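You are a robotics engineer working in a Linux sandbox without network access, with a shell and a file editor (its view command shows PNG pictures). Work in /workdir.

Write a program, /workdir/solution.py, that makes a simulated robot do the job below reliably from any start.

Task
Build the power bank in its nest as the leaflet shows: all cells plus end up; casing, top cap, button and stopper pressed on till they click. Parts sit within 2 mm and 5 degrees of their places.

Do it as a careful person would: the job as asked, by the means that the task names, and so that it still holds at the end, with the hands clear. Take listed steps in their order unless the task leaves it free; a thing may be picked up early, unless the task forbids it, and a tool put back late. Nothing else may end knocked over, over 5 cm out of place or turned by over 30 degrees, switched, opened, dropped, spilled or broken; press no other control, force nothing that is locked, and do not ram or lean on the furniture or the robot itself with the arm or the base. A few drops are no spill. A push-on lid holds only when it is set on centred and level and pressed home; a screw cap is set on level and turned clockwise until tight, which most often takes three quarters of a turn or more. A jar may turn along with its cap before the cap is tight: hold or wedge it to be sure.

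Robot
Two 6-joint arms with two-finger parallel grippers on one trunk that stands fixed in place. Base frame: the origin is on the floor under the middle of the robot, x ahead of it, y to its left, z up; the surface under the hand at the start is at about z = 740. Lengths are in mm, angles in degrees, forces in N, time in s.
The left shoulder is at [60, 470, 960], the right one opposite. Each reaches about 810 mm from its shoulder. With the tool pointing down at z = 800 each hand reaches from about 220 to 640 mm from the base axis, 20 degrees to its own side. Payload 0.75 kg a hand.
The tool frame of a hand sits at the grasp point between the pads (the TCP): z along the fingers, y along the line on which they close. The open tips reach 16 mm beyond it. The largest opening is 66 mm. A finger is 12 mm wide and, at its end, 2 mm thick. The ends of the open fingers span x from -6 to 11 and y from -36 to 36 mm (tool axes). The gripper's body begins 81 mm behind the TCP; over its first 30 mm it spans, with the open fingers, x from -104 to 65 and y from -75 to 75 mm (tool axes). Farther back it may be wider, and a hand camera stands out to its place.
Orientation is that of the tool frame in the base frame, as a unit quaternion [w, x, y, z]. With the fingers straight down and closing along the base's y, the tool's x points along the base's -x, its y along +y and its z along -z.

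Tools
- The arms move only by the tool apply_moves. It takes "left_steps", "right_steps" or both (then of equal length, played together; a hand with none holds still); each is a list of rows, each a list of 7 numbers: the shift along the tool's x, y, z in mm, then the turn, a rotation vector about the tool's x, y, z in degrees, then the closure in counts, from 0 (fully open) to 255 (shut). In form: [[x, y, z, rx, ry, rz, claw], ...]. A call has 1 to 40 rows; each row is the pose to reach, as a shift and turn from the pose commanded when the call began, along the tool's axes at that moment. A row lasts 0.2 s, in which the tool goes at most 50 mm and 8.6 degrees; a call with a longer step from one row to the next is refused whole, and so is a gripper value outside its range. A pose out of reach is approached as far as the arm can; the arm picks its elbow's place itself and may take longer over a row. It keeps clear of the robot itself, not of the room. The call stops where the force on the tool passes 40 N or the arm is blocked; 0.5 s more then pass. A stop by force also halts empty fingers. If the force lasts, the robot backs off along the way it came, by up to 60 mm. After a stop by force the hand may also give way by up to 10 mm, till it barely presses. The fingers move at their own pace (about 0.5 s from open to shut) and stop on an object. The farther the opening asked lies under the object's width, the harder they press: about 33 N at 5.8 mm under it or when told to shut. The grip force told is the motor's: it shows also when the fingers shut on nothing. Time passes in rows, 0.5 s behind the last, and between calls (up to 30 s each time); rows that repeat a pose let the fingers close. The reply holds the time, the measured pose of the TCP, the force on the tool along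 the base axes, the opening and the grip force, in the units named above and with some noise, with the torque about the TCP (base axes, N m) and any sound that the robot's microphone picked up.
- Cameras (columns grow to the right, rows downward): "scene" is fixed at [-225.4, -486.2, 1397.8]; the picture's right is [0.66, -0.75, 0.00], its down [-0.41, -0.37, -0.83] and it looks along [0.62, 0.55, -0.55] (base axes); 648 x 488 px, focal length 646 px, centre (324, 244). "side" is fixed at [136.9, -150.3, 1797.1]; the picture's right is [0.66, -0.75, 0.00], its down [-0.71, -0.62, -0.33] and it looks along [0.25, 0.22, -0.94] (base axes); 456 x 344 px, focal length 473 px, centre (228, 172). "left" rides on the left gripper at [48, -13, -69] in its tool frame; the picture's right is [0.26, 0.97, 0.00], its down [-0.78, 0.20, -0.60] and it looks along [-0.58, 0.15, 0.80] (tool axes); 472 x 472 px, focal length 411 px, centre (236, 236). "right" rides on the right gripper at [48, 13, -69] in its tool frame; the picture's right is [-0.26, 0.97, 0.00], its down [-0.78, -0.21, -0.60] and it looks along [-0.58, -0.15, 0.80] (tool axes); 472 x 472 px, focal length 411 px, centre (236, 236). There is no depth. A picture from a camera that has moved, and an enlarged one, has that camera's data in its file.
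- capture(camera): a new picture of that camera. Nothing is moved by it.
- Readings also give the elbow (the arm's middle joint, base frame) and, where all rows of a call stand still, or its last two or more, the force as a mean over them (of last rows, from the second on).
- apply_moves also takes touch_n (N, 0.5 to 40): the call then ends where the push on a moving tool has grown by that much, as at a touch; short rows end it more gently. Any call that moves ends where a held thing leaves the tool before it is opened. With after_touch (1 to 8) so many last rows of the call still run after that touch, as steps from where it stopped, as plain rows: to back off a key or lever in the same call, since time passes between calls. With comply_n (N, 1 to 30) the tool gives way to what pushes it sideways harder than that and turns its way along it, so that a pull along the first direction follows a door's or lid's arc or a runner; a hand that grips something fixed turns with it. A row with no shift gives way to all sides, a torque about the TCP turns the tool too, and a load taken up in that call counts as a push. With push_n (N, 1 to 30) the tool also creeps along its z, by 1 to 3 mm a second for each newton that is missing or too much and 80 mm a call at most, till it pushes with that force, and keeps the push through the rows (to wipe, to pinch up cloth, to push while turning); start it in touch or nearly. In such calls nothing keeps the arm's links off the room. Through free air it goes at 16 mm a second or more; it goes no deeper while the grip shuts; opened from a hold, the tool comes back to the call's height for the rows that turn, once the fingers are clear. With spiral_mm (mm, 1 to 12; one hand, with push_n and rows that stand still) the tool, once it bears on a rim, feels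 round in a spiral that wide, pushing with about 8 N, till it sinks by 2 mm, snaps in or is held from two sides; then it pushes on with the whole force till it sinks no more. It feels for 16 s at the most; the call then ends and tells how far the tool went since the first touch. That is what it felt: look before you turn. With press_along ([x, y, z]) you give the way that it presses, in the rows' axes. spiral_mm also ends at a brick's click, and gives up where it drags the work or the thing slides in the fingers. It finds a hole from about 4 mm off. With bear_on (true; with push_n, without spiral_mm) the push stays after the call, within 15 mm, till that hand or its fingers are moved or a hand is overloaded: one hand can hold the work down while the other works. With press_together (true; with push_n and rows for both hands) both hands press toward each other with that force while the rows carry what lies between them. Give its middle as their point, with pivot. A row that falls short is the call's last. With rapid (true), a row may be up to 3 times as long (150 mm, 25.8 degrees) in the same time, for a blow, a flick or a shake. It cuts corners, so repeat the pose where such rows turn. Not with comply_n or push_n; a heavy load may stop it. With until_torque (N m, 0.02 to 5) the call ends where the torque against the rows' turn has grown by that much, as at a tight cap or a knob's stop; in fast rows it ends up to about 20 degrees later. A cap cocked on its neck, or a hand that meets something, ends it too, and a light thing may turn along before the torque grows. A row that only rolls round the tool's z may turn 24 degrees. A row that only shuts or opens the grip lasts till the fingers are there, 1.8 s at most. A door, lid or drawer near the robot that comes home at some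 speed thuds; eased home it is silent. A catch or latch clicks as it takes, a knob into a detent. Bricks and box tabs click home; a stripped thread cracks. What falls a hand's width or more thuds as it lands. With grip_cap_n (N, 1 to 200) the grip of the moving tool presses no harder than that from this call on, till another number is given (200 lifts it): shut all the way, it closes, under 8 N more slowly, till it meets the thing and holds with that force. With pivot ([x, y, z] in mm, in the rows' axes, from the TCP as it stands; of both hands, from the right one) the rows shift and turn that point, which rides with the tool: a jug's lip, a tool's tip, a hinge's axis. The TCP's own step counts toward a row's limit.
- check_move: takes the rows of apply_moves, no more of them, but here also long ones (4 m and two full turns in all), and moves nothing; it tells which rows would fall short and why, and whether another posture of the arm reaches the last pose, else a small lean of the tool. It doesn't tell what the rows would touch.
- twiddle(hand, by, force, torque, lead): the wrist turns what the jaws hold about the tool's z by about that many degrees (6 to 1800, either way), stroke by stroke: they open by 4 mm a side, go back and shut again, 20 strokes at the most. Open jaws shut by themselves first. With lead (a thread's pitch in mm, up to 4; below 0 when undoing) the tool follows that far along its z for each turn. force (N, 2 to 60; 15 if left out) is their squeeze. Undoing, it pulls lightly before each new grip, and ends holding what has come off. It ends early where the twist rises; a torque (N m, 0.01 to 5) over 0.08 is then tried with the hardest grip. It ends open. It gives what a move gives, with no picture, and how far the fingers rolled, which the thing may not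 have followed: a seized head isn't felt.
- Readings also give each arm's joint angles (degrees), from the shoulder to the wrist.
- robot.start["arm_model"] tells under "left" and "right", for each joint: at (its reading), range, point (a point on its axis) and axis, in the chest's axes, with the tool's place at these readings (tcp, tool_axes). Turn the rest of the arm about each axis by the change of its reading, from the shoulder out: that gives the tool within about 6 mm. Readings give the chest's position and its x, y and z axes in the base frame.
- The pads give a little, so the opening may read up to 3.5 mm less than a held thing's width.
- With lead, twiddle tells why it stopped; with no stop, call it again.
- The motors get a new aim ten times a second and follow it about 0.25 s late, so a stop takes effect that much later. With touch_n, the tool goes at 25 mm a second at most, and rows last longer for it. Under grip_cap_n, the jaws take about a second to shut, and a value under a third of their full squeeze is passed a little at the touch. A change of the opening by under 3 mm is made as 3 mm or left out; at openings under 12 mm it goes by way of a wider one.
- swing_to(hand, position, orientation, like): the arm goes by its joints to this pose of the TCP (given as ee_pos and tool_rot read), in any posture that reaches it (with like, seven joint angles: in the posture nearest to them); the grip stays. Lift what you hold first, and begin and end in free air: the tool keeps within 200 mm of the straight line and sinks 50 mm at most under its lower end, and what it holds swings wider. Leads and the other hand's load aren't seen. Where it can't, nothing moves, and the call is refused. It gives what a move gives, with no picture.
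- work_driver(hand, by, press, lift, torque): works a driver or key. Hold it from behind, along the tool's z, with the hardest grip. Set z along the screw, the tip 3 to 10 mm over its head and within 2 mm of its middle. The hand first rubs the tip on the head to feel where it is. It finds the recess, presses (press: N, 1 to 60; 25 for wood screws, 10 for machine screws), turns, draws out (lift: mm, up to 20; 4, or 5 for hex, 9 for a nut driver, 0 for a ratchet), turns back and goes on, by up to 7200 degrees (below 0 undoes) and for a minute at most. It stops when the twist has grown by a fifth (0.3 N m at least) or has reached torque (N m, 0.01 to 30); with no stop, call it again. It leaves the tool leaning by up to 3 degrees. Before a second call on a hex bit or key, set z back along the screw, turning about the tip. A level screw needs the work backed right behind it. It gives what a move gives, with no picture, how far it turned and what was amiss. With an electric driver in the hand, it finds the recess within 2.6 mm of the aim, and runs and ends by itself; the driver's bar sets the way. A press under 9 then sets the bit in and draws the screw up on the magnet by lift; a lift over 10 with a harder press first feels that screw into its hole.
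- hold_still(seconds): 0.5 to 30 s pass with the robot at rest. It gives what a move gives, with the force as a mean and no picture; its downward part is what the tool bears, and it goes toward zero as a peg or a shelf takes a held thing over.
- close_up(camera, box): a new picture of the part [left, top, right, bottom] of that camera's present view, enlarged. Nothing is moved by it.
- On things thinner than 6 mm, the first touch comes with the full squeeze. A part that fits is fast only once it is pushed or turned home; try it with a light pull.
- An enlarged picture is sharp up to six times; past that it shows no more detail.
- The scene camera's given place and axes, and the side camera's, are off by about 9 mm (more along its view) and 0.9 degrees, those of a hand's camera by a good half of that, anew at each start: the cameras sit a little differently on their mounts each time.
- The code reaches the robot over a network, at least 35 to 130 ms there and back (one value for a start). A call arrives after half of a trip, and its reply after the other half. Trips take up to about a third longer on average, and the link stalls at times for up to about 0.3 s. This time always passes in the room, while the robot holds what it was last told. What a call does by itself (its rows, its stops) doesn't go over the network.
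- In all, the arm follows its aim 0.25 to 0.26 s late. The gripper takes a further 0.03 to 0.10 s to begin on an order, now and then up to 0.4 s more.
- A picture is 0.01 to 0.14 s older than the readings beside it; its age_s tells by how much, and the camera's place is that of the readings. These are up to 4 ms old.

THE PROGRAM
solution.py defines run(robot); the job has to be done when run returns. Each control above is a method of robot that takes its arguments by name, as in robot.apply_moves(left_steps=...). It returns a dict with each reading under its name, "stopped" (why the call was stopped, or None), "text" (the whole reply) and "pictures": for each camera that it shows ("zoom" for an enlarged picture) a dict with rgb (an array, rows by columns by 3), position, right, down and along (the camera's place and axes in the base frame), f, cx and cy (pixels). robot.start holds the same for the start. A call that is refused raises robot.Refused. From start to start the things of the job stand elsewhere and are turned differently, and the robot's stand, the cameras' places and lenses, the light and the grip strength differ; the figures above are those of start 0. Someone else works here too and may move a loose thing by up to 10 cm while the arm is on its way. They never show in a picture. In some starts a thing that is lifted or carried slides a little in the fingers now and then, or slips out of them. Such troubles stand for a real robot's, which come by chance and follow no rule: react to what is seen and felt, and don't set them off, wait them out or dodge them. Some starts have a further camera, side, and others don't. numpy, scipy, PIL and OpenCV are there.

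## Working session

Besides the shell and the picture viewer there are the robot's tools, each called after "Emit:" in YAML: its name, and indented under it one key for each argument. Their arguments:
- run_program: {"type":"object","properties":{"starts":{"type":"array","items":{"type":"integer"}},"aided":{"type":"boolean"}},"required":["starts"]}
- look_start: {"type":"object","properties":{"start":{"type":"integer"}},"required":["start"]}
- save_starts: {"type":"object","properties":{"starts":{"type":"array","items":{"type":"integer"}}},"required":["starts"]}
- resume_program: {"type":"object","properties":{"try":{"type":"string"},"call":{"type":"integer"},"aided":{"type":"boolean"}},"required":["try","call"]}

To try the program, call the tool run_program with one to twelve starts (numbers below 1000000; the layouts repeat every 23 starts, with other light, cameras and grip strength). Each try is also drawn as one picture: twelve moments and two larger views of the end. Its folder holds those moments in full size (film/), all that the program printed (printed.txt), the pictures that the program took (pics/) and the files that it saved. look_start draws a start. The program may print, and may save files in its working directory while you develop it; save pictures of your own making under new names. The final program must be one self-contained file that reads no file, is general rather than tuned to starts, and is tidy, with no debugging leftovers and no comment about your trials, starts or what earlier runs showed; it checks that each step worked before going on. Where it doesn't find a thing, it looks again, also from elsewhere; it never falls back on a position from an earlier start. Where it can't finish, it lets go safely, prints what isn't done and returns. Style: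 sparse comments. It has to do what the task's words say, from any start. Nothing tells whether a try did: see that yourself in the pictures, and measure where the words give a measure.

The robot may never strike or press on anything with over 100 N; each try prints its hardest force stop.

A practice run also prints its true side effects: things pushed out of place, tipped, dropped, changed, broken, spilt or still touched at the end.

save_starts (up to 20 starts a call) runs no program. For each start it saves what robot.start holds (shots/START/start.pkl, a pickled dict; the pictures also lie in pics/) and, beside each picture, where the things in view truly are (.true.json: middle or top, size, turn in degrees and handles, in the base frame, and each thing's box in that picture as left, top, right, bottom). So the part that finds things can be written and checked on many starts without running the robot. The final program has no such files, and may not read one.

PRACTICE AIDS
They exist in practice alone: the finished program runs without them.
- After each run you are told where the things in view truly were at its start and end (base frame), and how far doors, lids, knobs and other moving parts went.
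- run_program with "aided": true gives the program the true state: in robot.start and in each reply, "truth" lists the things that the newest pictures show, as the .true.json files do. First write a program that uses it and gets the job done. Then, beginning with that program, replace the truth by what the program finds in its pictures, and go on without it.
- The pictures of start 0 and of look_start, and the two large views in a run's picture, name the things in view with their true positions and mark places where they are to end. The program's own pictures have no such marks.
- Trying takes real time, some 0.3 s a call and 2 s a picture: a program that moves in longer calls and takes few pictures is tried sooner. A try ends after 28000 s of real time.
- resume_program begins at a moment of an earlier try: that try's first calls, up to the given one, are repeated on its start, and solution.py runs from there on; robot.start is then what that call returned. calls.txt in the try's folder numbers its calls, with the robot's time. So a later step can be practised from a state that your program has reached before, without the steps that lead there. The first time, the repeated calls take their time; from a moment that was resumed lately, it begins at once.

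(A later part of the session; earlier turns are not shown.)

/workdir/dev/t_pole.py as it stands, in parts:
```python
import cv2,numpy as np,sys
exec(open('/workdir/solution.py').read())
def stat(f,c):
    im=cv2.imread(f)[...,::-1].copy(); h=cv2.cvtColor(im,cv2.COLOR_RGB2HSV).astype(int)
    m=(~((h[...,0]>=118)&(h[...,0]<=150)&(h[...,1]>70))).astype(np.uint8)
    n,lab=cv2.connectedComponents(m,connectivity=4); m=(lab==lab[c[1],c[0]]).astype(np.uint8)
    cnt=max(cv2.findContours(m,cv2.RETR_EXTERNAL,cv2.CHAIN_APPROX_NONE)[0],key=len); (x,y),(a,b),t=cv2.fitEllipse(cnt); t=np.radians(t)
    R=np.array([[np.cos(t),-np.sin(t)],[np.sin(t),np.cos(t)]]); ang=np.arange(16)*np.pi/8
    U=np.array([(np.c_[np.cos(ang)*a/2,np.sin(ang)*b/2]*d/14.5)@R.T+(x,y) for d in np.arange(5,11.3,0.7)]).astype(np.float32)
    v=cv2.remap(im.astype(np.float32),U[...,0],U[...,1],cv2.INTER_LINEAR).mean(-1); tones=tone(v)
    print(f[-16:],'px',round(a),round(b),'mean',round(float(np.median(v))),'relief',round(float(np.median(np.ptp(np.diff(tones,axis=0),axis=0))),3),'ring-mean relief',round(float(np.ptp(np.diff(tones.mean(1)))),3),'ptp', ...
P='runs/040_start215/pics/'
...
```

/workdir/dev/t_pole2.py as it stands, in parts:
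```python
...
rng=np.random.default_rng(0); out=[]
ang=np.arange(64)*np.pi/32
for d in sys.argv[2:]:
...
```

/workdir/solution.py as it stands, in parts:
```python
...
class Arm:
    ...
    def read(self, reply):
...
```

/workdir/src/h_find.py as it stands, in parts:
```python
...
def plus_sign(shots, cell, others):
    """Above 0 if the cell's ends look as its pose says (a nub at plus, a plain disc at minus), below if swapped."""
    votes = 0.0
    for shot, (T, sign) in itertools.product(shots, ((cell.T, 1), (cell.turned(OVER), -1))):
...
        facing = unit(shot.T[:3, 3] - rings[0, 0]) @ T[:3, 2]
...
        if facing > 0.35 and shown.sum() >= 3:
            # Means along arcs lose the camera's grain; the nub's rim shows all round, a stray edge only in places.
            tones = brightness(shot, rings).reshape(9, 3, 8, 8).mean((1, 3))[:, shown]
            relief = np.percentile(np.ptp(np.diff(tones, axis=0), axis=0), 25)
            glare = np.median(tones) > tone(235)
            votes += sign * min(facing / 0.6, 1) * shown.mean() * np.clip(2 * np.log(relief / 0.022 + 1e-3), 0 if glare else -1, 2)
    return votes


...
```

View /workdir/tmp/p39.png

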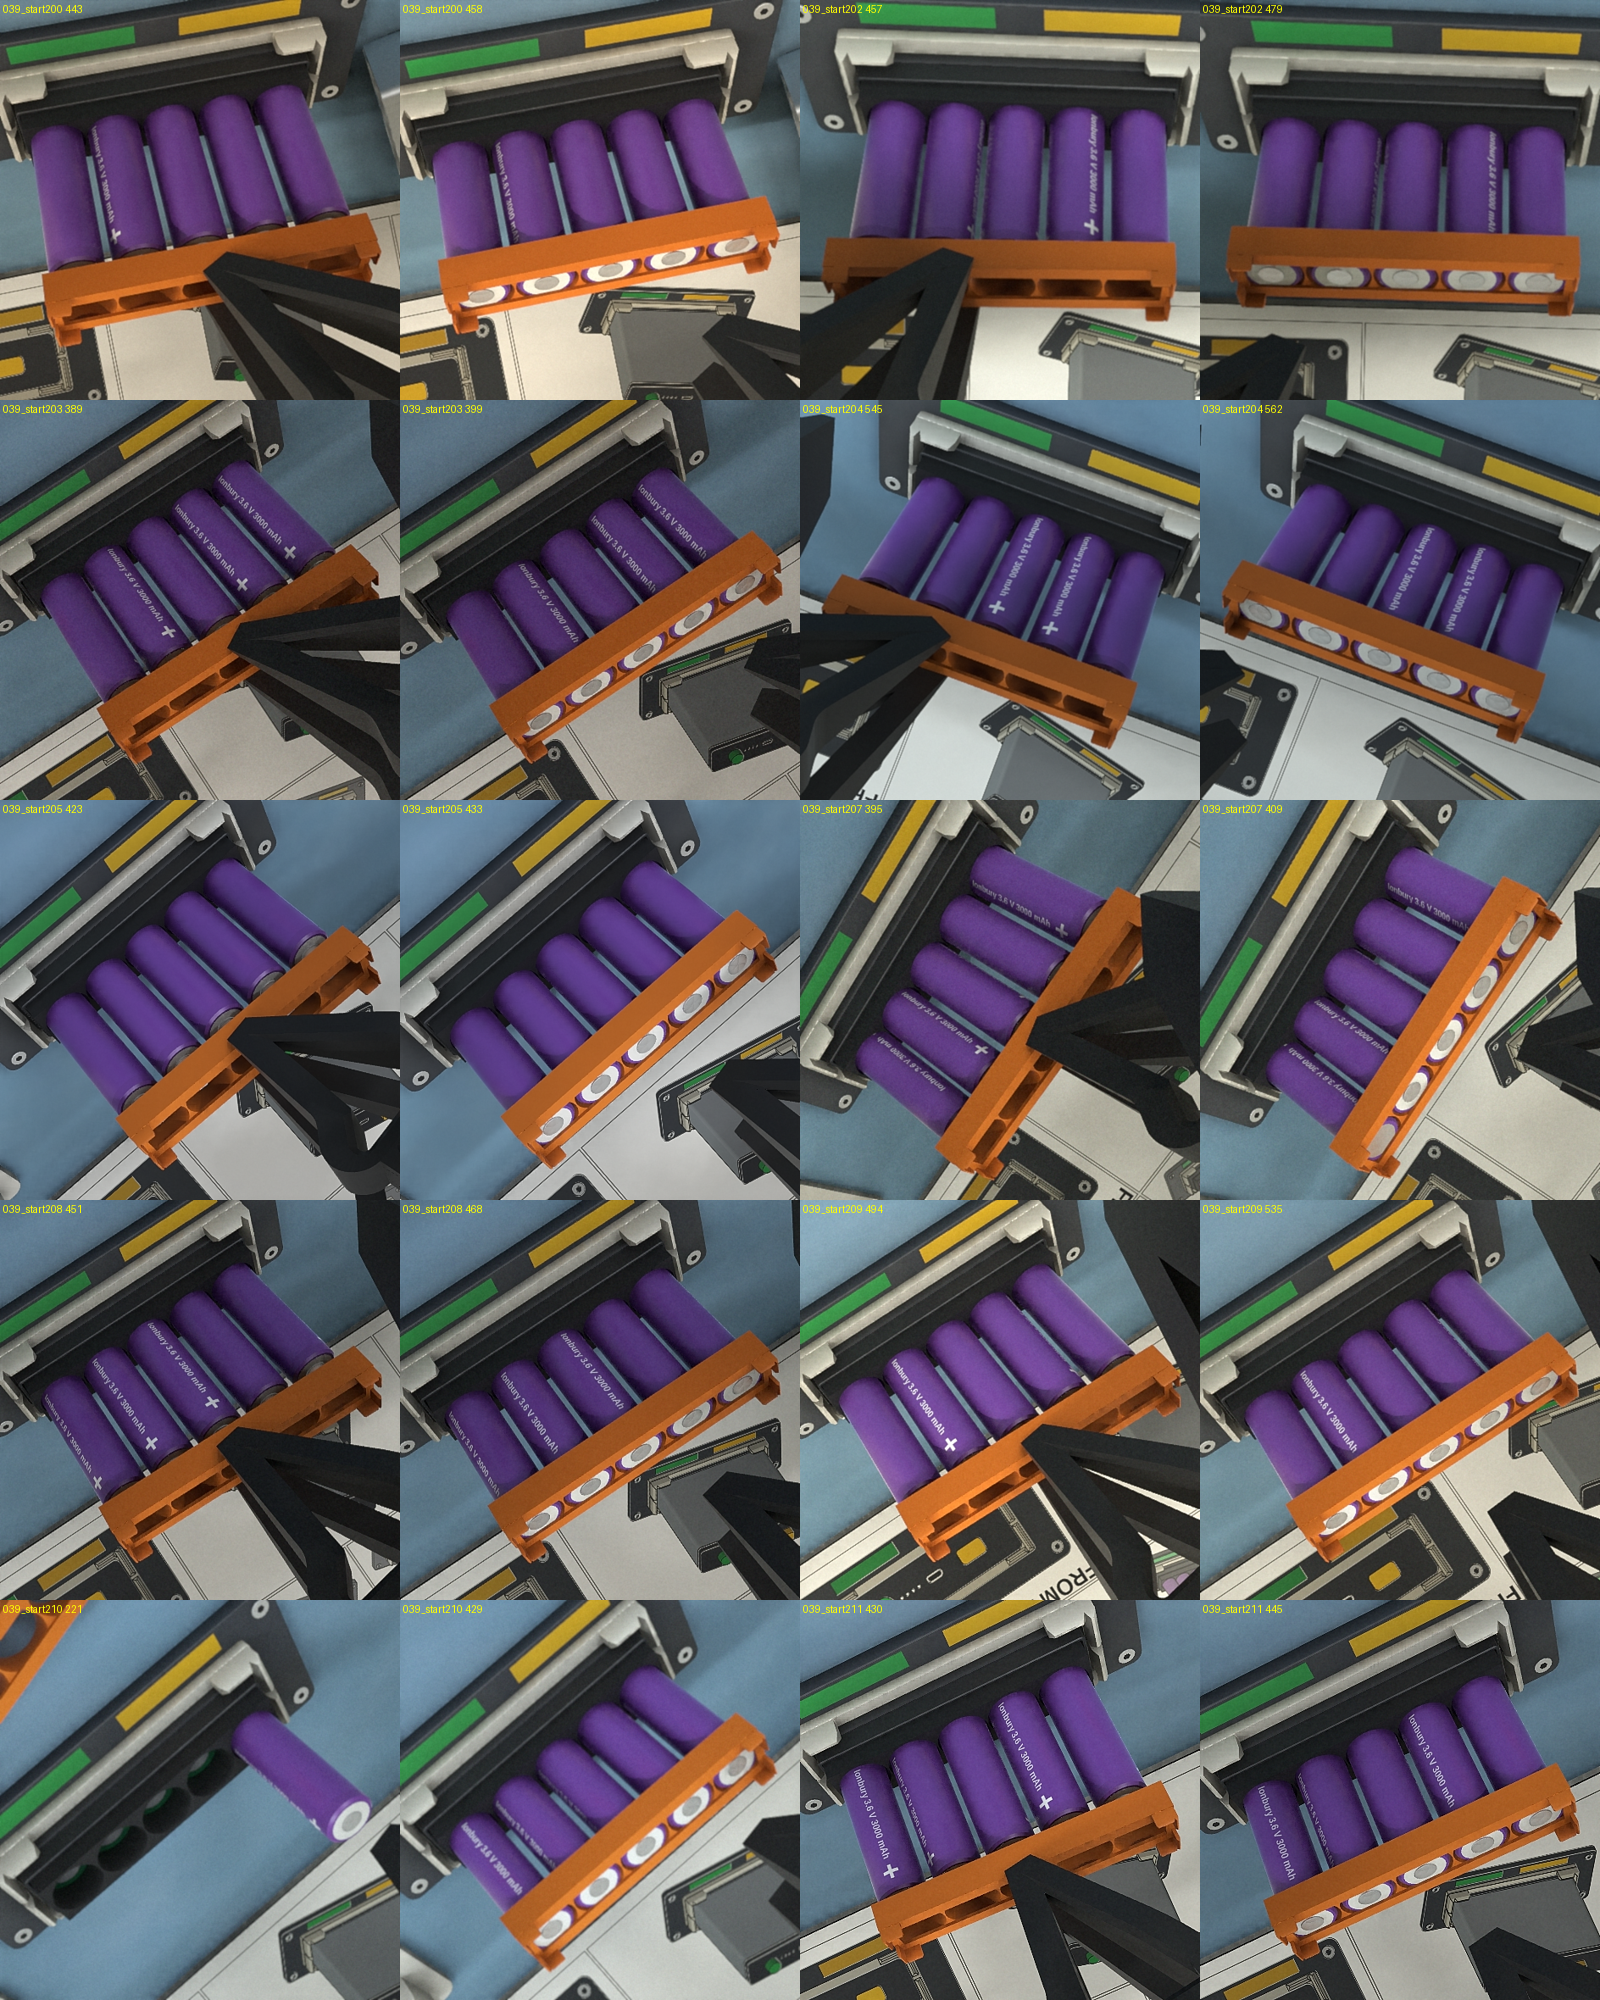

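```bash
cd /workdir; sed -i 's#relief / 0.022#relief / 0.02#' src/h_find.py; python3 - <<'E'
s=open('/workdir/dev/t_pole.py').read()
s=s.replace("exec(open('/workdir/solution.py').read())","tone=lambda v:np.log(v+10.0)").replace("np.arange(16)*np.pi/8","np.arange(64)*np.pi/32").replace("np.arange(5,11.3,0.7)","np.linspace(4.8,10.8,27)").replace("cv2.remap(im.astype(np.float32)","cv2.remap(cv2.GaussianBlur(im.astype(np.float32),(0,0),.7)")
i=s.index("    print(f[-16:]"); j=s.index("P='runs")
s=s[:i]+"    r=np.percentile(np.ptp(np.diff(tones.reshape(9,3,8,8).mean((1,3)),axis=0),axis=0),25); print(f[-14:],round(float(r),4),round(float(2*np.log(r/0.02)),2))\n"+s[j:]
exec(s)
E
export OMP_NUM_THREADS=1; dev/build.sh src/*.py; python3 -c "
import ast;ast.parse(open('/workdir/solution.py').read())"; awk 'length>140' solution.py | wc -l; diff tmp/solution_v10.py solution.py; cp solution.py tmp/solution_v11.py; cp -r src src_v11; echo 8 0 | xargs -n1 -P2 timeout 100 python3 dev/sim.py 2>&1 | tail -6 | cut -c1-260
```

```text
s/073_zoom.png 0.0126 -0.92
s/075_zoom.png 0.0136 -0.78
/114_right.png 0.0087 -1.67
/116_right.png 0.006 -2.42
/080_right.png 0.1269 3.7
/285_right.png 0.0059 -2.44
/288_right.png 0.0051 -2.72
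/290_right.png 0.006 -2.39
/296_right.png 0.0083 -1.77
/300_right.png 0.013 -0.86
/304_right.png 0.0125 -0.93
/256_right.png 0.0667 2.41
/262_right.png 0.0488 1.78
/270_right.png 0.1079 3.37
3077 solution.py
0
1123c1123
<         rings = apply(T, [circle(d, 64.8, n=16) for d in np.arange(5, 11.3, 0.7)])
---
>         rings = apply(T, [circle(d, 64.8, n=64) for d in np.linspace(4.8, 10.8, 27)])
1125,1128c1125,1129
<         shown = shows(shot, others, rings.reshape(-1, 3)).reshape(-1, 16).all(0)
<         if facing > 0.35 and shown.sum() >= 6:
<             tones = brightness(shot, rings[:, shown])
<             relief = np.median(np.ptp(np.diff(tones, axis=0), axis=0))
---
>         shown = shows(shot, others, rings[::2, 1::2].reshape(-1, 3)).reshape(-1, 8, 4).all((0, 2))
>         if facing > 0.35 and shown.sum() >= 3:
>             # Means along arcs lose the camera's grain; the nub's rim shows all round, a stray edge only in places.
>             tones = brightness(shot, rings).reshape(9, 3, 8, 8).mean((1, 3))[:, shown]
>             relief = np.percentile(np.ptp(np.diff(tones, axis=0), axis=0), 25)
1130c1131
<             votes += sign * min(facing / 0.6, 1) * shown.mean() * np.clip(2 * np.log(relief / 0.029 + 1e-3), 0 if glare else -1, 2)
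---
>             votes += sign * min(facing / 0.6, 1) * shown.mean() * np.clip(2 * np.log(relief / 0.02 + 1e-3), 0 if glare else -1, 2)
1964,1965c1965,1966
<         worth, T = posed_small(thing, [Portrait(shot, thing, others, shot.cover([self.nest.body()], colour, 6) | shot.cover(alike, margin=12))
<                                        for shot in shots])
---
>         masks = [shot.cover([self.nest.body()], colour, 6) | shot.cover(alike, margin=12) for shot in shots]
>         worth, T = posed_small(thing, [Portrait(shot, thing, others, mask) for shot, mask in zip(shots, masks)])
2003,2004c2004,2005
<         if thing.kind == 'cell' and thing.polarity < 3:
<             thing.polarity += plus_sign(shots, thing, self.hiding([thing], shots))
---
>         if thing.kind == 'cell':
>             thing.polarity = min(thing.polarity + plus_sign(shots, thing, self.hiding([thing], shots)), 2.4)
2268a2270,2271
>         if job.check_poles(thing, shots):
>             self.give_up('is upside down')
2396c2399
<         """Goes down in short stretches that keep the part on its line."""
---
>         """Goes down, or up, in short stretches that keep the part on its line."""
2400c2403
<             if level > height:
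---
>             if level != height:
2430c2433,2437
<         if gate.rub and self.height().min() < inside < self.height().max():
---
>         if gate.rub and self.thing.kind == 'casing':
>             for _ in range(2):
>                 if self.height().min() < gate.height - 1 and self.height().max() > inside:
>                     self.straighten()
>         elif gate.rub and self.height().min() < inside < self.height().max():
2433a2441,2447
>     def straighten(self):
>         """Sets a tall part level and bears on it; a shove would only swing it round in the fingers."""
>         self.rig.line(self.arm, self.tool_at(self.height().mean() - 1), 1.5, free=False)
>         self.rig.bear(self.arm, self.tool_at(self.height().mean()), self.points().mean(0), 8)
>         self.stack.jog(self.arm)
>         self.look()
> 
2461c2475,2482
<         raise Trouble('the %s does not go in' % self.thing.kind)
---
>         self.back_out('does not go in')
> 
>     def back_out(self, reason):
>         """Draws the part off the stack along its line, to be tried anew."""
>         if self.gate is not self.step.gates[0]:
>             self.look()
>             self.descend(self.step.gates[0].height + 6)
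>         raise Trouble('the %s %s' % (self.thing.kind, reason))
2510c2531
<             raise Trouble('the casing does not click')
---
>             self.back_out('does not click')
2566,2567c2587,2593
<     points, is_long = box_points(*zip(thing.mesh.lo, thing.mesh.hi), 15), thing.mesh.hi[0] > 45
<     sunk = min(room.over(room.tight, thing.T, points), 0)
---
>     points, is_long = box_points(*zip(thing.mesh.lo, thing.mesh.hi), 6), thing.mesh.hi[0] > 45
> 
>     def overlap(T):
>         X = apply(T, points)
>         return np.maximum(room.tight[cell_of(X)] - X[:, 2] - 2, 0).sum()
> 
>     most = 1.1 * overlap(thing.T) + 5
2575c2601
<             if room.over(room.tight, T, points) < max(sunk, -8) - 2:
---
>             if overlap(T) > most:
2856c2882
<         if leg and (not leg.askew or thing.mesh.hi[0] < 45) or self.raked[thing.kind] > 2 or low > 10 or high > 45 or self.in_nest(thing):
---
>         if leg and (not leg.askew or thing.mesh.hi[0] < 45) or self.raked[thing.kind] > 4 or low > 10 or high > 45 or self.in_nest(thing):
2971c2997,3000
<         self.sight_load(arm, [self.rig.shot(arm)])
---
>         shots = [self.rig.shot(arm)]
>         self.sight_load(arm, shots)
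>         if self.check_poles(thing, shots):
>             arm.grasp = inv(arm.tool()) @ thing.T
0 botpL(3) greeL(3) blarL(3) cellL(3) cellL(3) cellR(3) cellR(3) cellR(4) orarL(3) redeR(3) boadR(3) casgL*(6) casgL(3) toppR*(5) toppL(3) butnL(3) storR(3) | calls 379 sim 647 pics 172 cpu 41
8 storR*(22) cellR*(10) botpL(4) greeL(4) blarL(5) cellR(3) cellR(3) cellR(3) cellR(4) cellR~(8) orarR(3) redeR(3) boadR(3) casgL*(8) casgR(3) toppR(3) butnR(3) storR*(13) storR(5) | calls 385 sim 708 pics 180 cpu 55
```

Emit:
run_program:
  starts: [224,225,226,227,228,229,230,231,232,233]

```text
start 224: the program ran to its end; ended at 1127 s after 765 calls; force stops 0; side effects: none; picture: runs/042_start224/film.png
truly, at the start (base frame, mm): bottom cap middle [301.0, 391.0, 751.0], turned -89.0 degrees; green contact plate middle [358.0, 392.0, 754.0], turned -89.0 degrees; black cell holder middle [572.0, 426.0, 751.0], turned -30.0 degrees; round cell middle [533.0, 252.0, 772.0], turned -138.0 degrees; round cell middle [569.0, -38.0, 778.0], turned -88.0 degrees; round cell middle [672.0, -127.0, 772.0], turned -14.0 degrees; round cell middle [633.0, -208.0, 772.0], turned 171.0 degrees; round cell middle [534.0, -228.0, 772.0], turned 46.0 degrees; orange cell holder middle [432.0, 377.0, 754.0], turned 64.0 degrees; red contact plate middle [506.0, -80.0, 754.0], turned -88.0 degrees; control board middle [450.0, -81.0, 758.0], turned -88.0 degrees; outer casing middle [405.0, 211.0, 758.0], turned 149.0 degrees; top cap middle [386.0, 25.0, 750.0], turned 88.0 degrees; power button middle [435.0, 43.0, 746.0], turned -43.0 degrees; dust stopper middle [300.0, -186.0, 748.0], turned -8.0 degrees; narrow parts mat middle [419.0, 394.0, 746.0],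 turned -89.0 degrees
truly, at the end (base frame, mm): bottom cap middle [490.0, 125.0, 755.0], turned 90.0 degrees; green contact plate middle [490.0, 125.0, 755.0], turned 90.0 degrees; black cell holder middle [490.0, 125.0, 761.0], turned -90.0 degrees; round cell middle [491.0, 166.0, 789.0], turned -169.0 degrees; round cell middle [490.0, 146.0, 789.0], turned -134.0 degrees; round cell middle [490.0, 84.0, 789.0], turned 47.0 degrees; round cell middle [490.0, 105.0, 789.0], turned -96.0 degrees; round cell middle [490.0, 125.0, 789.0], turned 168.0 degrees; orange cell holder middle [491.0, 125.0, 819.0], turned 89.0 degrees; red contact plate middle [491.0, 125.0, 823.0], turned -91.0 degrees; control board middle [491.0, 125.0, 829.0], turned -90.0 degrees; outer casing middle [490.0, 125.0, 795.0], turned -90.0 degrees; top cap middle [490.0, 125.0, 836.0], turned -90.0 degrees; power button middle [490.0, 93.0, 843.0], turned -71.0 degrees; dust stopper middle [490.0, 153.0, 843.0], turned -90.0 degrees; flat battery pack middle [365.0, -410.0, 756.0], turned -90.0 degrees
Setback at 696 s: the casing is not where it was

start 225: the program ran to its end; ended at 1024 s after 708 calls; force stops 0; side effects: none; picture: runs/042_start225/film.png
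truly, at the start (base frame, mm): bottom cap middle [295.0, 291.0, 749.0], turned -89.0 degrees; green contact plate middle [395.0, 235.0, 754.0], turned -85.0 degrees; black cell holder middle [469.0, 71.0, 746.0], turned 21.0 degrees; round cell middle [341.0, -19.0, 772.0], turned 114.0 degrees; round cell middle [386.0, -141.0, 778.0], turned -4.0 degrees; round cell middle [644.0, -280.0, 772.0], turned 48.0 degrees; round cell middle [538.0, -286.0, 778.0], turned -177.0 degrees; round cell middle [569.0, -389.0, 772.0], turned 156.0 degrees; orange cell holder middle [327.0, 59.0, 748.0], turned -39.0 degrees; red contact plate middle [501.0, -234.0, 754.0], turned -94.0 degrees; control board middle [445.0, -230.0, 758.0], turned -94.0 degrees; outer casing middle [625.0, 295.0, 759.0], turned -31.0 degrees; top cap middle [414.0, -417.0, 745.0], turned 6.0 degrees; power button middle [551.0, -60.0, 746.0], turned 120.0 degrees; dust stopper middle [356.0, -126.0, 752.0], turned 22.0 degrees; cell mat middle [443.0, -230.0, 750.0], turned -94.0 degrees
truly, at the end (base frame, mm): bottom cap middle [490.0, -25.0, 755.0], turned 90.0 degrees; green contact plate middle [490.0, -25.0, 755.0], turned 90.0 degrees; black cell holder middle [489.0, -26.0, 761.0], turned -90.0 degrees; round cell middle [489.0, 16.0, 789.0], turned 126.0 degrees; round cell middle [489.0, -5.0, 789.0], turned -108.0 degrees; round cell middle [490.0, -66.0, 789.0], turned 78.0 degrees; round cell middle [489.0, -46.0, 789.0], turned -150.0 degrees; round cell middle [489.0, -25.0, 789.0], turned -158.0 degrees; orange cell holder middle [489.0, -25.0, 819.0], turned -90.0 degrees; red contact plate middle [489.0, -26.0, 823.0], turned -90.0 degrees; control board middle [489.0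, -26.0, 829.0], turned -90.0 degrees; outer casing middle [490.0, -25.0, 795.0], turned -90.0 degrees; top cap middle [490.0, -25.0, 836.0], turned -90.0 degrees; power button middle [490.0, -57.0, 843.0], turned 101.0 degrees; dust stopper middle [490.0, 3.0, 843.0], turned -90.0 degrees; flat battery pack middle [365.0, -560.0, 756.0], turned -90.0 degrees

start 226: the program ran to its end; ended at 1134 s after 722 calls; force stops 0; side effects: none; picture: runs/042_start226/film.png
truly, at the start (base frame, mm): bottom cap middle [389.0, 176.0, 745.0], turned 106.0 degrees; green contact plate middle [382.0, 392.0, 754.0], turned -81.0 degrees; black cell holder middle [511.0, 317.0, 750.0], turned -19.0 degrees; round cell middle [478.0, 196.0, 778.0], turned 170.0 degrees; round cell middle [557.0, 201.0, 772.0], turned 51.0 degrees; round cell middle [374.0, -77.0, 778.0], turned 94.0 degrees; round cell middle [634.0, -171.0, 772.0], turned 144.0 degrees; round cell middle [518.0, -222.0, 778.0], turned 132.0 degrees; orange cell holder middle [497.0, 12.0, 748.0], turned -4.0 degrees; red contact plate middle [500.0, -128.0, 754.0], turned -87.0 degrees; control board middle [445.0, -131.0, 758.0], turned -87.0 degrees; outer casing middle [567.0, 473.0, 760.0], turned 20.0 degrees; top cap middle [412.0, -244.0, 749.0], turned 168.0 degrees; power button middle [396.0, 39.0, 746.0], turned -11.0 degrees; dust stopper middle [373.0, -153.0, 752.0], turned -47.0 degrees; cell mat middle [443.0, -131.0, 750.0], turned -87.0 degrees
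truly, at the end (base frame, mm): bottom cap middle [490.0, 125.0, 755.0], turned -90.0 degrees; green contact plate middle [490.0, 125.0, 755.0], turned 90.0 degrees; black cell holder middle [489.0, 125.0, 761.0], turned 90.0 degrees; round cell middle [489.0, 166.0, 789.0], turned -177.0 degrees; round cell middle [489.0, 145.0, 789.0], turned -38.0 degrees; round cell middle [489.0, 125.0, 789.0], turned 94.0 degrees; round cell middle [489.0, 84.0, 789.0], turned -141.0 degrees; round cell middle [489.0, 105.0, 789.0], turned -111.0 degrees; orange cell holder middle [489.0, 125.0, 819.0], turned -90.0 degrees; red contact plate middle [489.0, 125.0, 823.0], turned -90.0 degrees; control board middle [489.0, 125.0, 829.0], turned -90.0 degrees; outer casing middle [490.0, 125.0, 795.0], turned 90.0 degrees; top cap middle [489.0, 126.0, 836.0], turned -90.0 degrees; power button middle [489.0, 94.0, 843.0], turned -67.0 degrees; dust stopper middle [489.0, 154.0, 843.0], turned -90.0 degrees; flat battery pack middle [365.0, -410.0, 756.0], turned -90.0 degrees

start 227: the program ran to its end; ended at 2087 s after 1657 calls; force stops 0; side effects: none; picture: runs/042_start227/film.png
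truly, at the start (base frame, mm): bottom cap middle [348.0, 273.0, 751.0], turned 84.0 degrees; green contact plate middle [422.0, 226.0, 754.0], turned -89.0 degrees; black cell holder middle [627.0, -39.0, 746.0], turned 108.0 degrees; round cell middle [514.0, 90.0, 772.0], turned 95.0 degrees; round cell middle [613.0, -218.0, 778.0], turned -86.0 degrees; round cell middle [677.0, -258.0, 749.0], turned 92.0 degrees; round cell middle [618.0, -298.0, 778.0], turned -86.0 degrees; round cell middle [614.0, -456.0, 772.0], turned 118.0 degrees; orange cell holder middle [411.0, 10.0, 748.0], turned 74.0 degrees; red contact plate middle [552.0, -262.0, 754.0], turned -86.0 degrees; control board middle [496.0, -265.0, 758.0], turned -86.0 degrees; outer casing middle [560.0, 187.0, 760.0], turned -125.0 degrees; top cap middle [487.0, -397.0, 749.0], turned 78.0 degrees; power button middle [558.0, -362.0, 752.0], turned 8.0 degrees; dust stopper middle [369.0, -99.0, 746.0], turned -146.0 degrees; narrow parts mat middle [483.0, 227.0, 746.0], turned -89.0 degrees
truly, at the end (base frame, mm): bottom cap middle [540.0, -25.0, 755.0], turned -90.0 degrees; green contact plate middle [540.0, -25.0, 755.0], turned -90.0 degrees; black cell holder middle [600.0, -68.0, 751.0], turned 105.0 degrees; round cell middle [391.0, 351.0, 772.0], turned -48.0 degrees; round cell middle [613.0, -218.0, 778.0], turned -86.0 degrees; round cell middle [677.0, -258.0, 749.0], turned 92.0 degrees; round cell middle [618.0, -298.0, 778.0], turned -86.0 degrees; round cell middle [483.0, -116.0, 772.0], turned 106.0 degrees; orange cell holder middle [539.0, -24.0, 763.0], turned 90.0 degrees; red contact plate middle [552.0, -262.0, 754.0], turned -86.0 degrees; control board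 middle [496.0, -265.0, 758.0], turned -86.0 degrees; outer casing middle [560.0, 187.0, 760.0], turned -125.0 degrees; top cap middle [487.0, -397.0, 749.0], turned 78.0 degrees; power button middle [558.0, -362.0, 752.0], turned 8.0 degrees; dust stopper middle [369.0, -99.0, 746.0], turned -146.0 degrees; flat battery pack middle [415.0, -560.0, 756.0], turned -90.0 degrees
Setback at 474 s: the black holder is not where it was
Setback at 718 s: the black holder is not where it was
Setback at 757 s: the black holder is not where it was
Setback at 933 s: the cell does not go in
Setback at 999 s: the cell does not go in
Setback at 1108 s: the cell does not go in
Setback at 1180 s: the cell does not go in
Setback at 1299 s: the cell does not go in
Setback at 1364 s: the cell does not go in
Setback at 1480 s: the cell does not go in
Setback at 1571 s: the cell does not go in
Setback at 1685 s: the cell does not go in
Setback at 1756 s: the cell does not go in
Setback at 1867 s: the cell does not go in
Setback at 1949 s: the cell does not go in
Setback at 2073 s: the cell does not go in
Not done: the cell is not built in
Not done: the cell is not built in
Not done: the cell is not built in
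Not done: the cell is not built in
Not done: the cell is not built in
Not done: the orange holder is not built in
Not done: the red plate is not built in
Not done: the board is not built in
Not done: the casing is not built in
Not done: the top cap is not built in
Not done: the button is not built in
Not done: the stopper is not built in

start 228: the program ran to its end; ended at 988 s after 685 calls; force stops 0; side effects: none; picture: runs/042_start228/film.png
truly, at the start (base frame, mm): bottom cap middle [458.0, 224.0, 745.0], turned 165.0 degrees; green contact plate middle [336.0, 388.0, 754.0], turned -80.0 degrees; black cell holder middle [310.0, 105.0, 746.0], turned -161.0 degrees; round cell middle [486.0, -6.0, 778.0], turned -11.0 degrees; round cell middle [331.0, -64.0, 778.0], turned 149.0 degrees; round cell middle [360.0, -106.0, 778.0], turned -33.0 degrees; round cell middle [576.0, -136.0, 772.0], turned 165.0 degrees; round cell middle [582.0, -211.0, 772.0], turned 87.0 degrees; orange cell holder middle [305.0, 224.0, 748.0], turned 142.0 degrees; red contact plate middle [458.0, -95.0, 754.0], turned -90.0 degrees; control board middle [402.0, -95.0, 758.0], turned -90.0 degrees; outer casing middle [499.0, 474.0, 760.0], turned 111.0 degrees; top cap middle [348.0, -187.0, 751.0], turned -87.0 degrees; power button middle [280.0, 48.0, 746.0], turned -8.0 degrees; dust stopper middle [491.0, 77.0, 746.0], turned -45.0 degrees; cell mat middle [400.0, -95.0, 750.0], turned -90.0 degrees
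truly, at the end (base frame, mm): bottom cap middle [440.0, 125.0, 755.0], turned 90.0 degrees; green contact plate middle [440.0, 125.0, 755.0], turned 90.0 degrees; black cell holder middle [440.0, 125.0, 761.0], turned -90.0 degrees; round cell middle [440.0, 146.0, 789.0], turned 95.0 degrees; round cell middle [440.0, 166.0, 789.0], turned 28.0 degrees; round cell middle [440.0, 125.0, 789.0], turned 72.0 degrees; round cell middle [440.0, 84.0, 789.0], turned -180.0 degrees; orange cell holder middle [440.0, 125.0, 819.0], turned -90.0 degrees; red contact plate middle [440.0, 126.0, 823.0], turned -90.0 degrees; control board middle [440.0, 126.0, 829.0], turned -90.0 degrees; outer casing middle [440.0, 125.0, 795.0], turned -90.0 degrees; top cap middle [440.0, 125.0, 836.0], turned -90.0 degrees; power button middle [440.0, 93.0, 843.0], turned 147.0 degrees; dust stopper middle [440.0, 153.0, 843.0], turned -90.0 degrees; flat battery pack middle [315.0, -410.0, 756.0], turned -90.0 degrees; main board middle [315.0, -500.0, 755.0], turned -90.0 degrees

start 229: the program ran to its end; ended at 1054 s after 693 calls; force stops 0; side effects: none; picture: runs/042_start229/film.png
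truly, at the start (base frame, mm): bottom cap middle [419.0, 186.0, 745.0], turned 46.0 degrees; green contact plate middle [387.0, 331.0, 754.0], turned -94.0 degrees; black cell holder middle [312.0, 185.0, 746.0], turned 84.0 degrees; round cell middle [504.0, 2.0, 778.0], turned -27.0 degrees; round cell middle [345.0, -52.0, 778.0], turned -70.0 degrees; round cell middle [572.0, -145.0, 778.0], turned -90.0 degrees; round cell middle [685.0, -176.0, 772.0], turned -38.0 degrees; round cell middle [364.0, -237.0, 778.0], turned 158.0 degrees; orange cell holder middle [567.0, 195.0, 751.0], turned 73.0 degrees; red contact plate middle [508.0, -145.0, 754.0], turned -90.0 degrees; control board middle [452.0, -145.0, 758.0], turned -90.0 degrees; outer casing middle [389.0, 87.0, 754.0], turned 24.0 degrees; top cap middle [398.0, -328.0, 745.0], turned -5.0 degrees; power button middle [466.0, -10.0, 746.0], turned -51.0 degrees; dust stopper middle [280.0, -85.0, 746.0], turned -45.0 degrees; cell mat middle [450.0, -145.0, 750.0], turned -90.0 degrees
truly, at the end (base frame, mm): bottom cap middle [490.0, 75.0, 755.0], turned -90.0 degrees; green contact plate middle [490.0, 76.0, 755.0], turned 90.0 degrees; black cell holder middle [490.0, 75.0, 761.0], turned -90.0 degrees; round cell middle [490.0, 96.0, 789.0], turned -56.0 degrees; round cell middle [490.0, 116.0, 789.0], turned -56.0 degrees; round cell middle [490.0, 55.0, 789.0], turned 1.0 degrees; round cell middle [490.0, 35.0, 789.0], turned 23.0 degrees; round cell middle [490.0, 75.0, 789.0], turned -23.0 degrees; orange cell holder middle [490.0, 76.0, 819.0], turned 90.0 degrees; red contact plate middle [490.0, 76.0, 823.0], turned -90.0 degrees; control board middle [491.0, 76.0, 829.0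], turned -90.0 degrees; outer casing middle [490.0, 75.0, 795.0], turned 90.0 degrees; top cap middle [489.0, 75.0, 836.0], turned -90.0 degrees; power button middle [489.0, 43.0, 843.0], turned -83.0 degrees; dust stopper middle [489.0, 103.0, 843.0], turned -90.0 degrees; flat battery pack middle [365.0, -460.0, 756.0], turned -90.0 degrees

start 230: the program ran to its end; ended at 1323 s after 901 calls; force stops 0; side effects: none; picture: runs/042_start230/film.png
truly, at the start (base frame, mm): bottom cap middle [312.0, 188.0, 745.0], turned 135.0 degrees; green contact plate middle [348.0, 373.0, 754.0], turned -95.0 degrees; black cell holder middle [489.0, 134.0, 746.0], turned -93.0 degrees; round cell middle [357.0, 89.0, 772.0], turned -38.0 degrees; round cell middle [359.0, 39.0, 772.0], turned 143.0 degrees; round cell middle [610.0, -209.0, 772.0], turned 160.0 degrees; round cell middle [578.0, -189.0, 749.0], turned 90.0 degrees; round cell middle [458.0, -224.0, 778.0], turned -61.0 degrees; orange cell holder middle [300.0, 420.0, 754.0], turned -107.0 degrees; red contact plate middle [458.0, -145.0, 754.0], turned -90.0 degrees; control board middle [402.0, -145.0, 758.0], turned -90.0 degrees; outer casing middle [576.0, 405.0, 759.0], turned 47.0 degrees; top cap middle [478.0, -329.0, 745.0], turned 23.0 degrees; power button middle [342.0, -45.0, 752.0], turned 80.0 degrees; dust stopper middle [390.0, -272.0, 746.0], turned -174.0 degrees; cell mat middle [400.0, -145.0, 750.0], turned -90.0 degrees
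truly, at the end (base frame, mm): bottom cap middle [440.0, 75.0, 755.0], turned -90.0 degrees; green contact plate middle [440.0, 75.0, 755.0], turned -90.0 degrees; black cell holder middle [440.0, 75.0, 761.0], turned -90.0 degrees; round cell middle [439.0, 116.0, 789.0], turned -24.0 degrees; round cell middle [440.0, 96.0, 789.0], turned 143.0 degrees; round cell middle [439.0, 55.0, 789.0], turned -125.0 degrees; round cell middle [439.0, 34.0, 789.0], turned -56.0 degrees; round cell middle [439.0, 75.0, 789.0], turned -150.0 degrees; orange cell holder middle [439.0, 75.0, 819.0], turned -90.0 degrees; red contact plate middle [439.0, 75.0, 823.0], turned -90.0 degrees; control board middle [439.0, 75.0, 829.0], turned -90.0 degrees; outer casing middle [440.0, 75.0, 795.0], turned -90.0 degrees; top cap middle [440.0, 75.0, 836.0], turned -90.0 degrees; power button middle [440.0, 43.0, 843.0], turned 91.0 degrees; dust stopper middle [440.0, 103.0, 843.0], turned 92.0 degrees; flat battery pack middle [315.0, -460.0, 756.0], turned -90.0 degrees
Setback at 220 s: the arm was stopped: stopped in row 17 (left hand): the held thing left the tool; the commanded pose is now the measured one
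Setback at 608 s: the arm was stopped: stopped in row 9 (right hand): the held thing left the tool; the commanded pose is now the measured one
Setback at 652 s: the cell is not where it was

start 231: the program ran to its end; ended at 966 s after 690 calls; force stops 0; side effects: none; picture: runs/042_start231/film.png
truly, at the start (base frame, mm): bottom cap middle [421.0, 68.0, 749.0], turned -130.0 degrees; green contact plate middle [382.0, 386.0, 754.0], turned -109.0 degrees; black cell holder middle [548.0, 175.0, 746.0], turned 156.0 degrees; round cell middle [324.0, 196.0, 772.0], turned -10.0 degrees; round cell middle [551.0, -117.0, 778.0], turned -89.0 degrees; round cell middle [641.0, -199.0, 772.0], turned -81.0 degrees; round cell middle [552.0, -197.0, 778.0], turned -89.0 degrees; round cell middle [479.0, -233.0, 778.0], turned 64.0 degrees; orange cell holder middle [520.0, 284.0, 754.0], turned -32.0 degrees; red contact plate middle [488.0, -158.0, 754.0], turned -89.0 degrees; control board middle [432.0, -159.0, 758.0], turned -89.0 degrees; outer casing middle [564.0, 416.0, 759.0], turned 164.0 degrees; top cap middle [474.0, -19.0, 745.0], turned -4.0 degrees; power button middle [332.0, 77.0, 746.0], turned -132.0 degrees; dust stopper middle [498.0, 58.0, 756.0], turned -126.0 degrees; cell mat middle [430.0, -159.0, 750.0], turned -89.0 degrees
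truly, at the end (base frame, mm): bottom cap middle [490.0, 75.0, 755.0], turned -90.0 degrees; green contact plate middle [490.0, 75.0, 755.0], turned -90.0 degrees; black cell holder middle [490.0, 75.0, 761.0], turned 90.0 degrees; round cell middle [490.0, 116.0, 789.0], turned -145.0 degrees; round cell middle [490.0, 55.0, 789.0], turned -91.0 degrees; round cell middle [490.0, 75.0, 789.0], turned -3.0 degrees; round cell middle [490.0, 34.0, 789.0], turned -70.0 degrees; round cell middle [490.0, 95.0, 789.0], turned 18.0 degrees; orange cell holder middle [490.0, 75.0, 819.0], turned 90.0 degrees; red contact plate middle [490.0, 75.0, 823.0], turned -90.0 degrees; control board middle [490.0, 75.0, 829.0], turned -90.0 degrees; outer casing middle [490.0, 75.0, 795.0], turned 90.0 degrees; top cap middle [490.0, 75.0, 836.0], turned -90.0 degrees; power button middle [490.0, 43.0, 843.0], turned 134.0 degrees; dust stopper middle [489.0, 103.0, 843.0], turned 90.0 degrees; flat battery pack middle [365.0, -460.0, 756.0], turned -90.0 degrees

start 232: the program ran to its end; ended at 1111 s after 765 calls; force stops 0; side effects: none; picture: runs/042_start232/film.png
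truly, at the start (base frame, mm): bottom cap middle [306.0, 341.0, 751.0], turned -91.0 degrees; green contact plate middle [363.0, 340.0, 754.0], turned -91.0 degrees; black cell holder middle [334.0, 163.0, 746.0], turned 147.0 degrees; round cell middle [584.0, 62.0, 772.0], turned 164.0 degrees; round cell middle [543.0, -112.0, 778.0], turned -146.0 degrees; round cell middle [550.0, -150.0, 778.0], turned 144.0 degrees; round cell middle [487.0, -235.0, 778.0], turned -95.0 degrees; round cell middle [504.0, -295.0, 772.0], turned -93.0 degrees; orange cell holder middle [517.0, 336.0, 754.0], turned -132.0 degrees; red contact plate middle [508.0, -145.0, 754.0], turned -90.0 degrees; control board middle [452.0, -145.0, 758.0], turned -90.0 degrees; outer casing middle [516.0, 198.0, 754.0], turned -3.0 degrees; top cap middle [343.0, 69.0, 745.0], turned -3.0 degrees; power button middle [312.0, -206.0, 752.0], turned -48.0 degrees; dust stopper middle [551.0, 104.0, 746.0], turned 86.0 degrees; cell mat middle [450.0, -145.0, 750.0], turned -90.0 degrees
truly, at the end (base frame, mm): bottom cap middle [490.0, 75.0, 755.0], turned 90.0 degrees; green contact plate middle [490.0, 76.0, 755.0], turned 90.0 degrees; black cell holder middle [490.0, 75.0, 761.0], turned 90.0 degrees; round cell middle [490.0, 116.0, 789.0], turned -148.0 degrees; round cell middle [490.0, 55.0, 789.0], turned -57.0 degrees; round cell middle [490.0, 35.0, 789.0], turned 158.0 degrees; round cell middle [490.0, 76.0, 789.0], turned 53.0 degrees; round cell middle [490.0, 96.0, 789.0], turned -137.0 degrees; orange cell holder middle [490.0, 75.0, 819.0], turned -90.0 degrees; red contact plate middle [490.0, 75.0, 823.0], turned -90.0 degrees; control board middle [490.0, 75.0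, 829.0], turned -90.0 degrees; outer casing middle [490.0, 75.0, 795.0], turned 90.0 degrees; top cap middle [490.0, 76.0, 836.0], turned -90.0 degrees; power button middle [490.0, 44.0, 843.0], turned 114.0 degrees; dust stopper middle [490.0, 104.0, 843.0], turned 91.0 degrees; flat battery pack middle [365.0, -460.0, 756.0], turned -90.0 degrees
Setback at 164 s: the casing is not where it was

start 233: the program ran to its end; ended at 1045 s after 771 calls; force stops 0; side effects: none; picture: runs/042_start233/film.png
truly, at the start (base frame, mm): bottom cap middle [336.0, 118.0, 745.0], turned 104.0 degrees; green contact plate middle [392.0, 302.0, 754.0], turned -89.0 degrees; black cell holder middle [470.0, 335.0, 752.0], turned 95.0 degrees; round cell middle [332.0, 24.0, 772.0], turned -109.0 degrees; round cell middle [566.0, -83.0, 778.0], turned -88.0 degrees; round cell middle [647.0, -192.0, 772.0], turned -102.0 degrees; round cell middle [562.0, -264.0, 772.0], turned -143.0 degrees; round cell middle [497.0, -282.0, 772.0], turned -74.0 degrees; orange cell holder middle [415.0, 54.0, 748.0], turned -72.0 degrees; red contact plate middle [503.0, -125.0, 754.0], turned -88.0 degrees; control board middle [447.0, -127.0, 758.0], turned -88.0 degrees; outer casing middle [323.0, 277.0, 760.0], turned 105.0 degrees; top cap middle [387.0, -30.0, 751.0], turned -180.0 degrees; power button middle [448.0, -215.0, 752.0], turned -30.0 degrees; cell mat middle [445.0, -127.0, 750.0], turned -88.0 degrees; flat battery pack middle [365.0, -460.0, 756.0], turned -90.0 degrees
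truly, at the end (base frame, mm): bottom cap middle [490.0, 75.0, 755.0], turned -90.0 degrees; green contact plate middle [490.0, 75.0, 755.0], turned -90.0 degrees; black cell holder middle [490.0, 75.0, 761.0], turned -90.0 degrees; round cell middle [490.0, 116.0, 789.0], turned -94.0 degrees; round cell middle [490.0, 75.0, 789.0], turned -31.0 degrees; round cell middle [490.0, 55.0, 789.0], turned -28.0 degrees; round cell middle [490.0, 34.0, 789.0], turned -177.0 degrees; round cell middle [490.0, 96.0, 789.0], turned 75.0 degrees; orange cell holder middle [490.0, 75.0, 819.0], turned -90.0 degrees; red contact plate middle [490.0, 75.0, 823.0], turned -90.0 degrees; control board middle [490.0, 75.0, 829.0], turned -90.0 degrees; outer casing middle [490.0, 75.0, 795.0], turned 90.0 degrees; top cap middle [490.0, 75.0, 836.0], turned -90.0 degrees; power button middle [490.0, 43.0, 843.0], turned -30.0 degrees; dust stopper middle [489.0, 103.0, 843.0], turned -90.0 degrees; flat battery pack middle [365.0, -460.0, 756.0], turned -90.0 degrees
```

```bash
cd /workdir; cmp solution.py tmp/solution_v11.py && echo same; timeout 200 python3 dev/poles.py tmp/p42.png runs/042_start2{24,25,26,28,29,30,31,32,33}; ls runs/042_start227; cat dev/poles.py | head -60
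```

```text
same
calls.txt
film
film.png
pics
printed.txt
solution.py
import sys,glob,os,numpy as np,cv2
from PIL import Image,ImageDraw
runs=sys.argv[2:]; tiles=[]
for d in runs:
    fs=sorted((int(os.path.basename(f).split('_')[0]),f) for f in glob.glob(d+'/pics/*zoom.png'))
    sel=[]
    for n,f in fs:
        im=cv2.imread(f); 
        if im is None: continue
        h=cv2.cvtColor(cv2.resize(im,(236,236)),cv2.COLOR_BGR2HSV).astype(int)
        o=((h[...,0]>=6)&(h[...,0]<=17)&(h[...,1]>150)&(h[...,2]>50)).mean()
        p=((h[...,0]>=122)&(h[...,0]<=148)&(h[...,1]>90)&(h[...,2]>30)).mean()
        r=(((h[...,0]<=3)|(h[...,0]>=174))&(h[...,1]>150)&(h[...,2]>50)).mean()
        sel.append((n,f,o,p,r))
    first_o=next((k for k,s in enumerate(sel) if s[2]>0.015 and s[3]>0.04),None)
    if first_o is None: print(d,'none'); continue
    first_r=next((k for k,s in enumerate(sel) if k>first_o and s[4]>0.008 and s[3]>0.03 and s[2]>0.01),len(sel))
    for k in (first_o,first_r-1):
        im=Image.open(sel[k][1]).convert('RGB').resize((400,400)); ImageDraw.Draw(im).text((3,3),d[-12:]+' %d'%sel[k][0],fill=(255,255,0)); tiles.append(im)
M=Image.new('RGB',(1600,400*((len(tiles)+3)//4)))
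for k,t in enumerate(tiles): M.paste(t,(k%4*400,k//4*400))
M.save(sys.argv[1])
```

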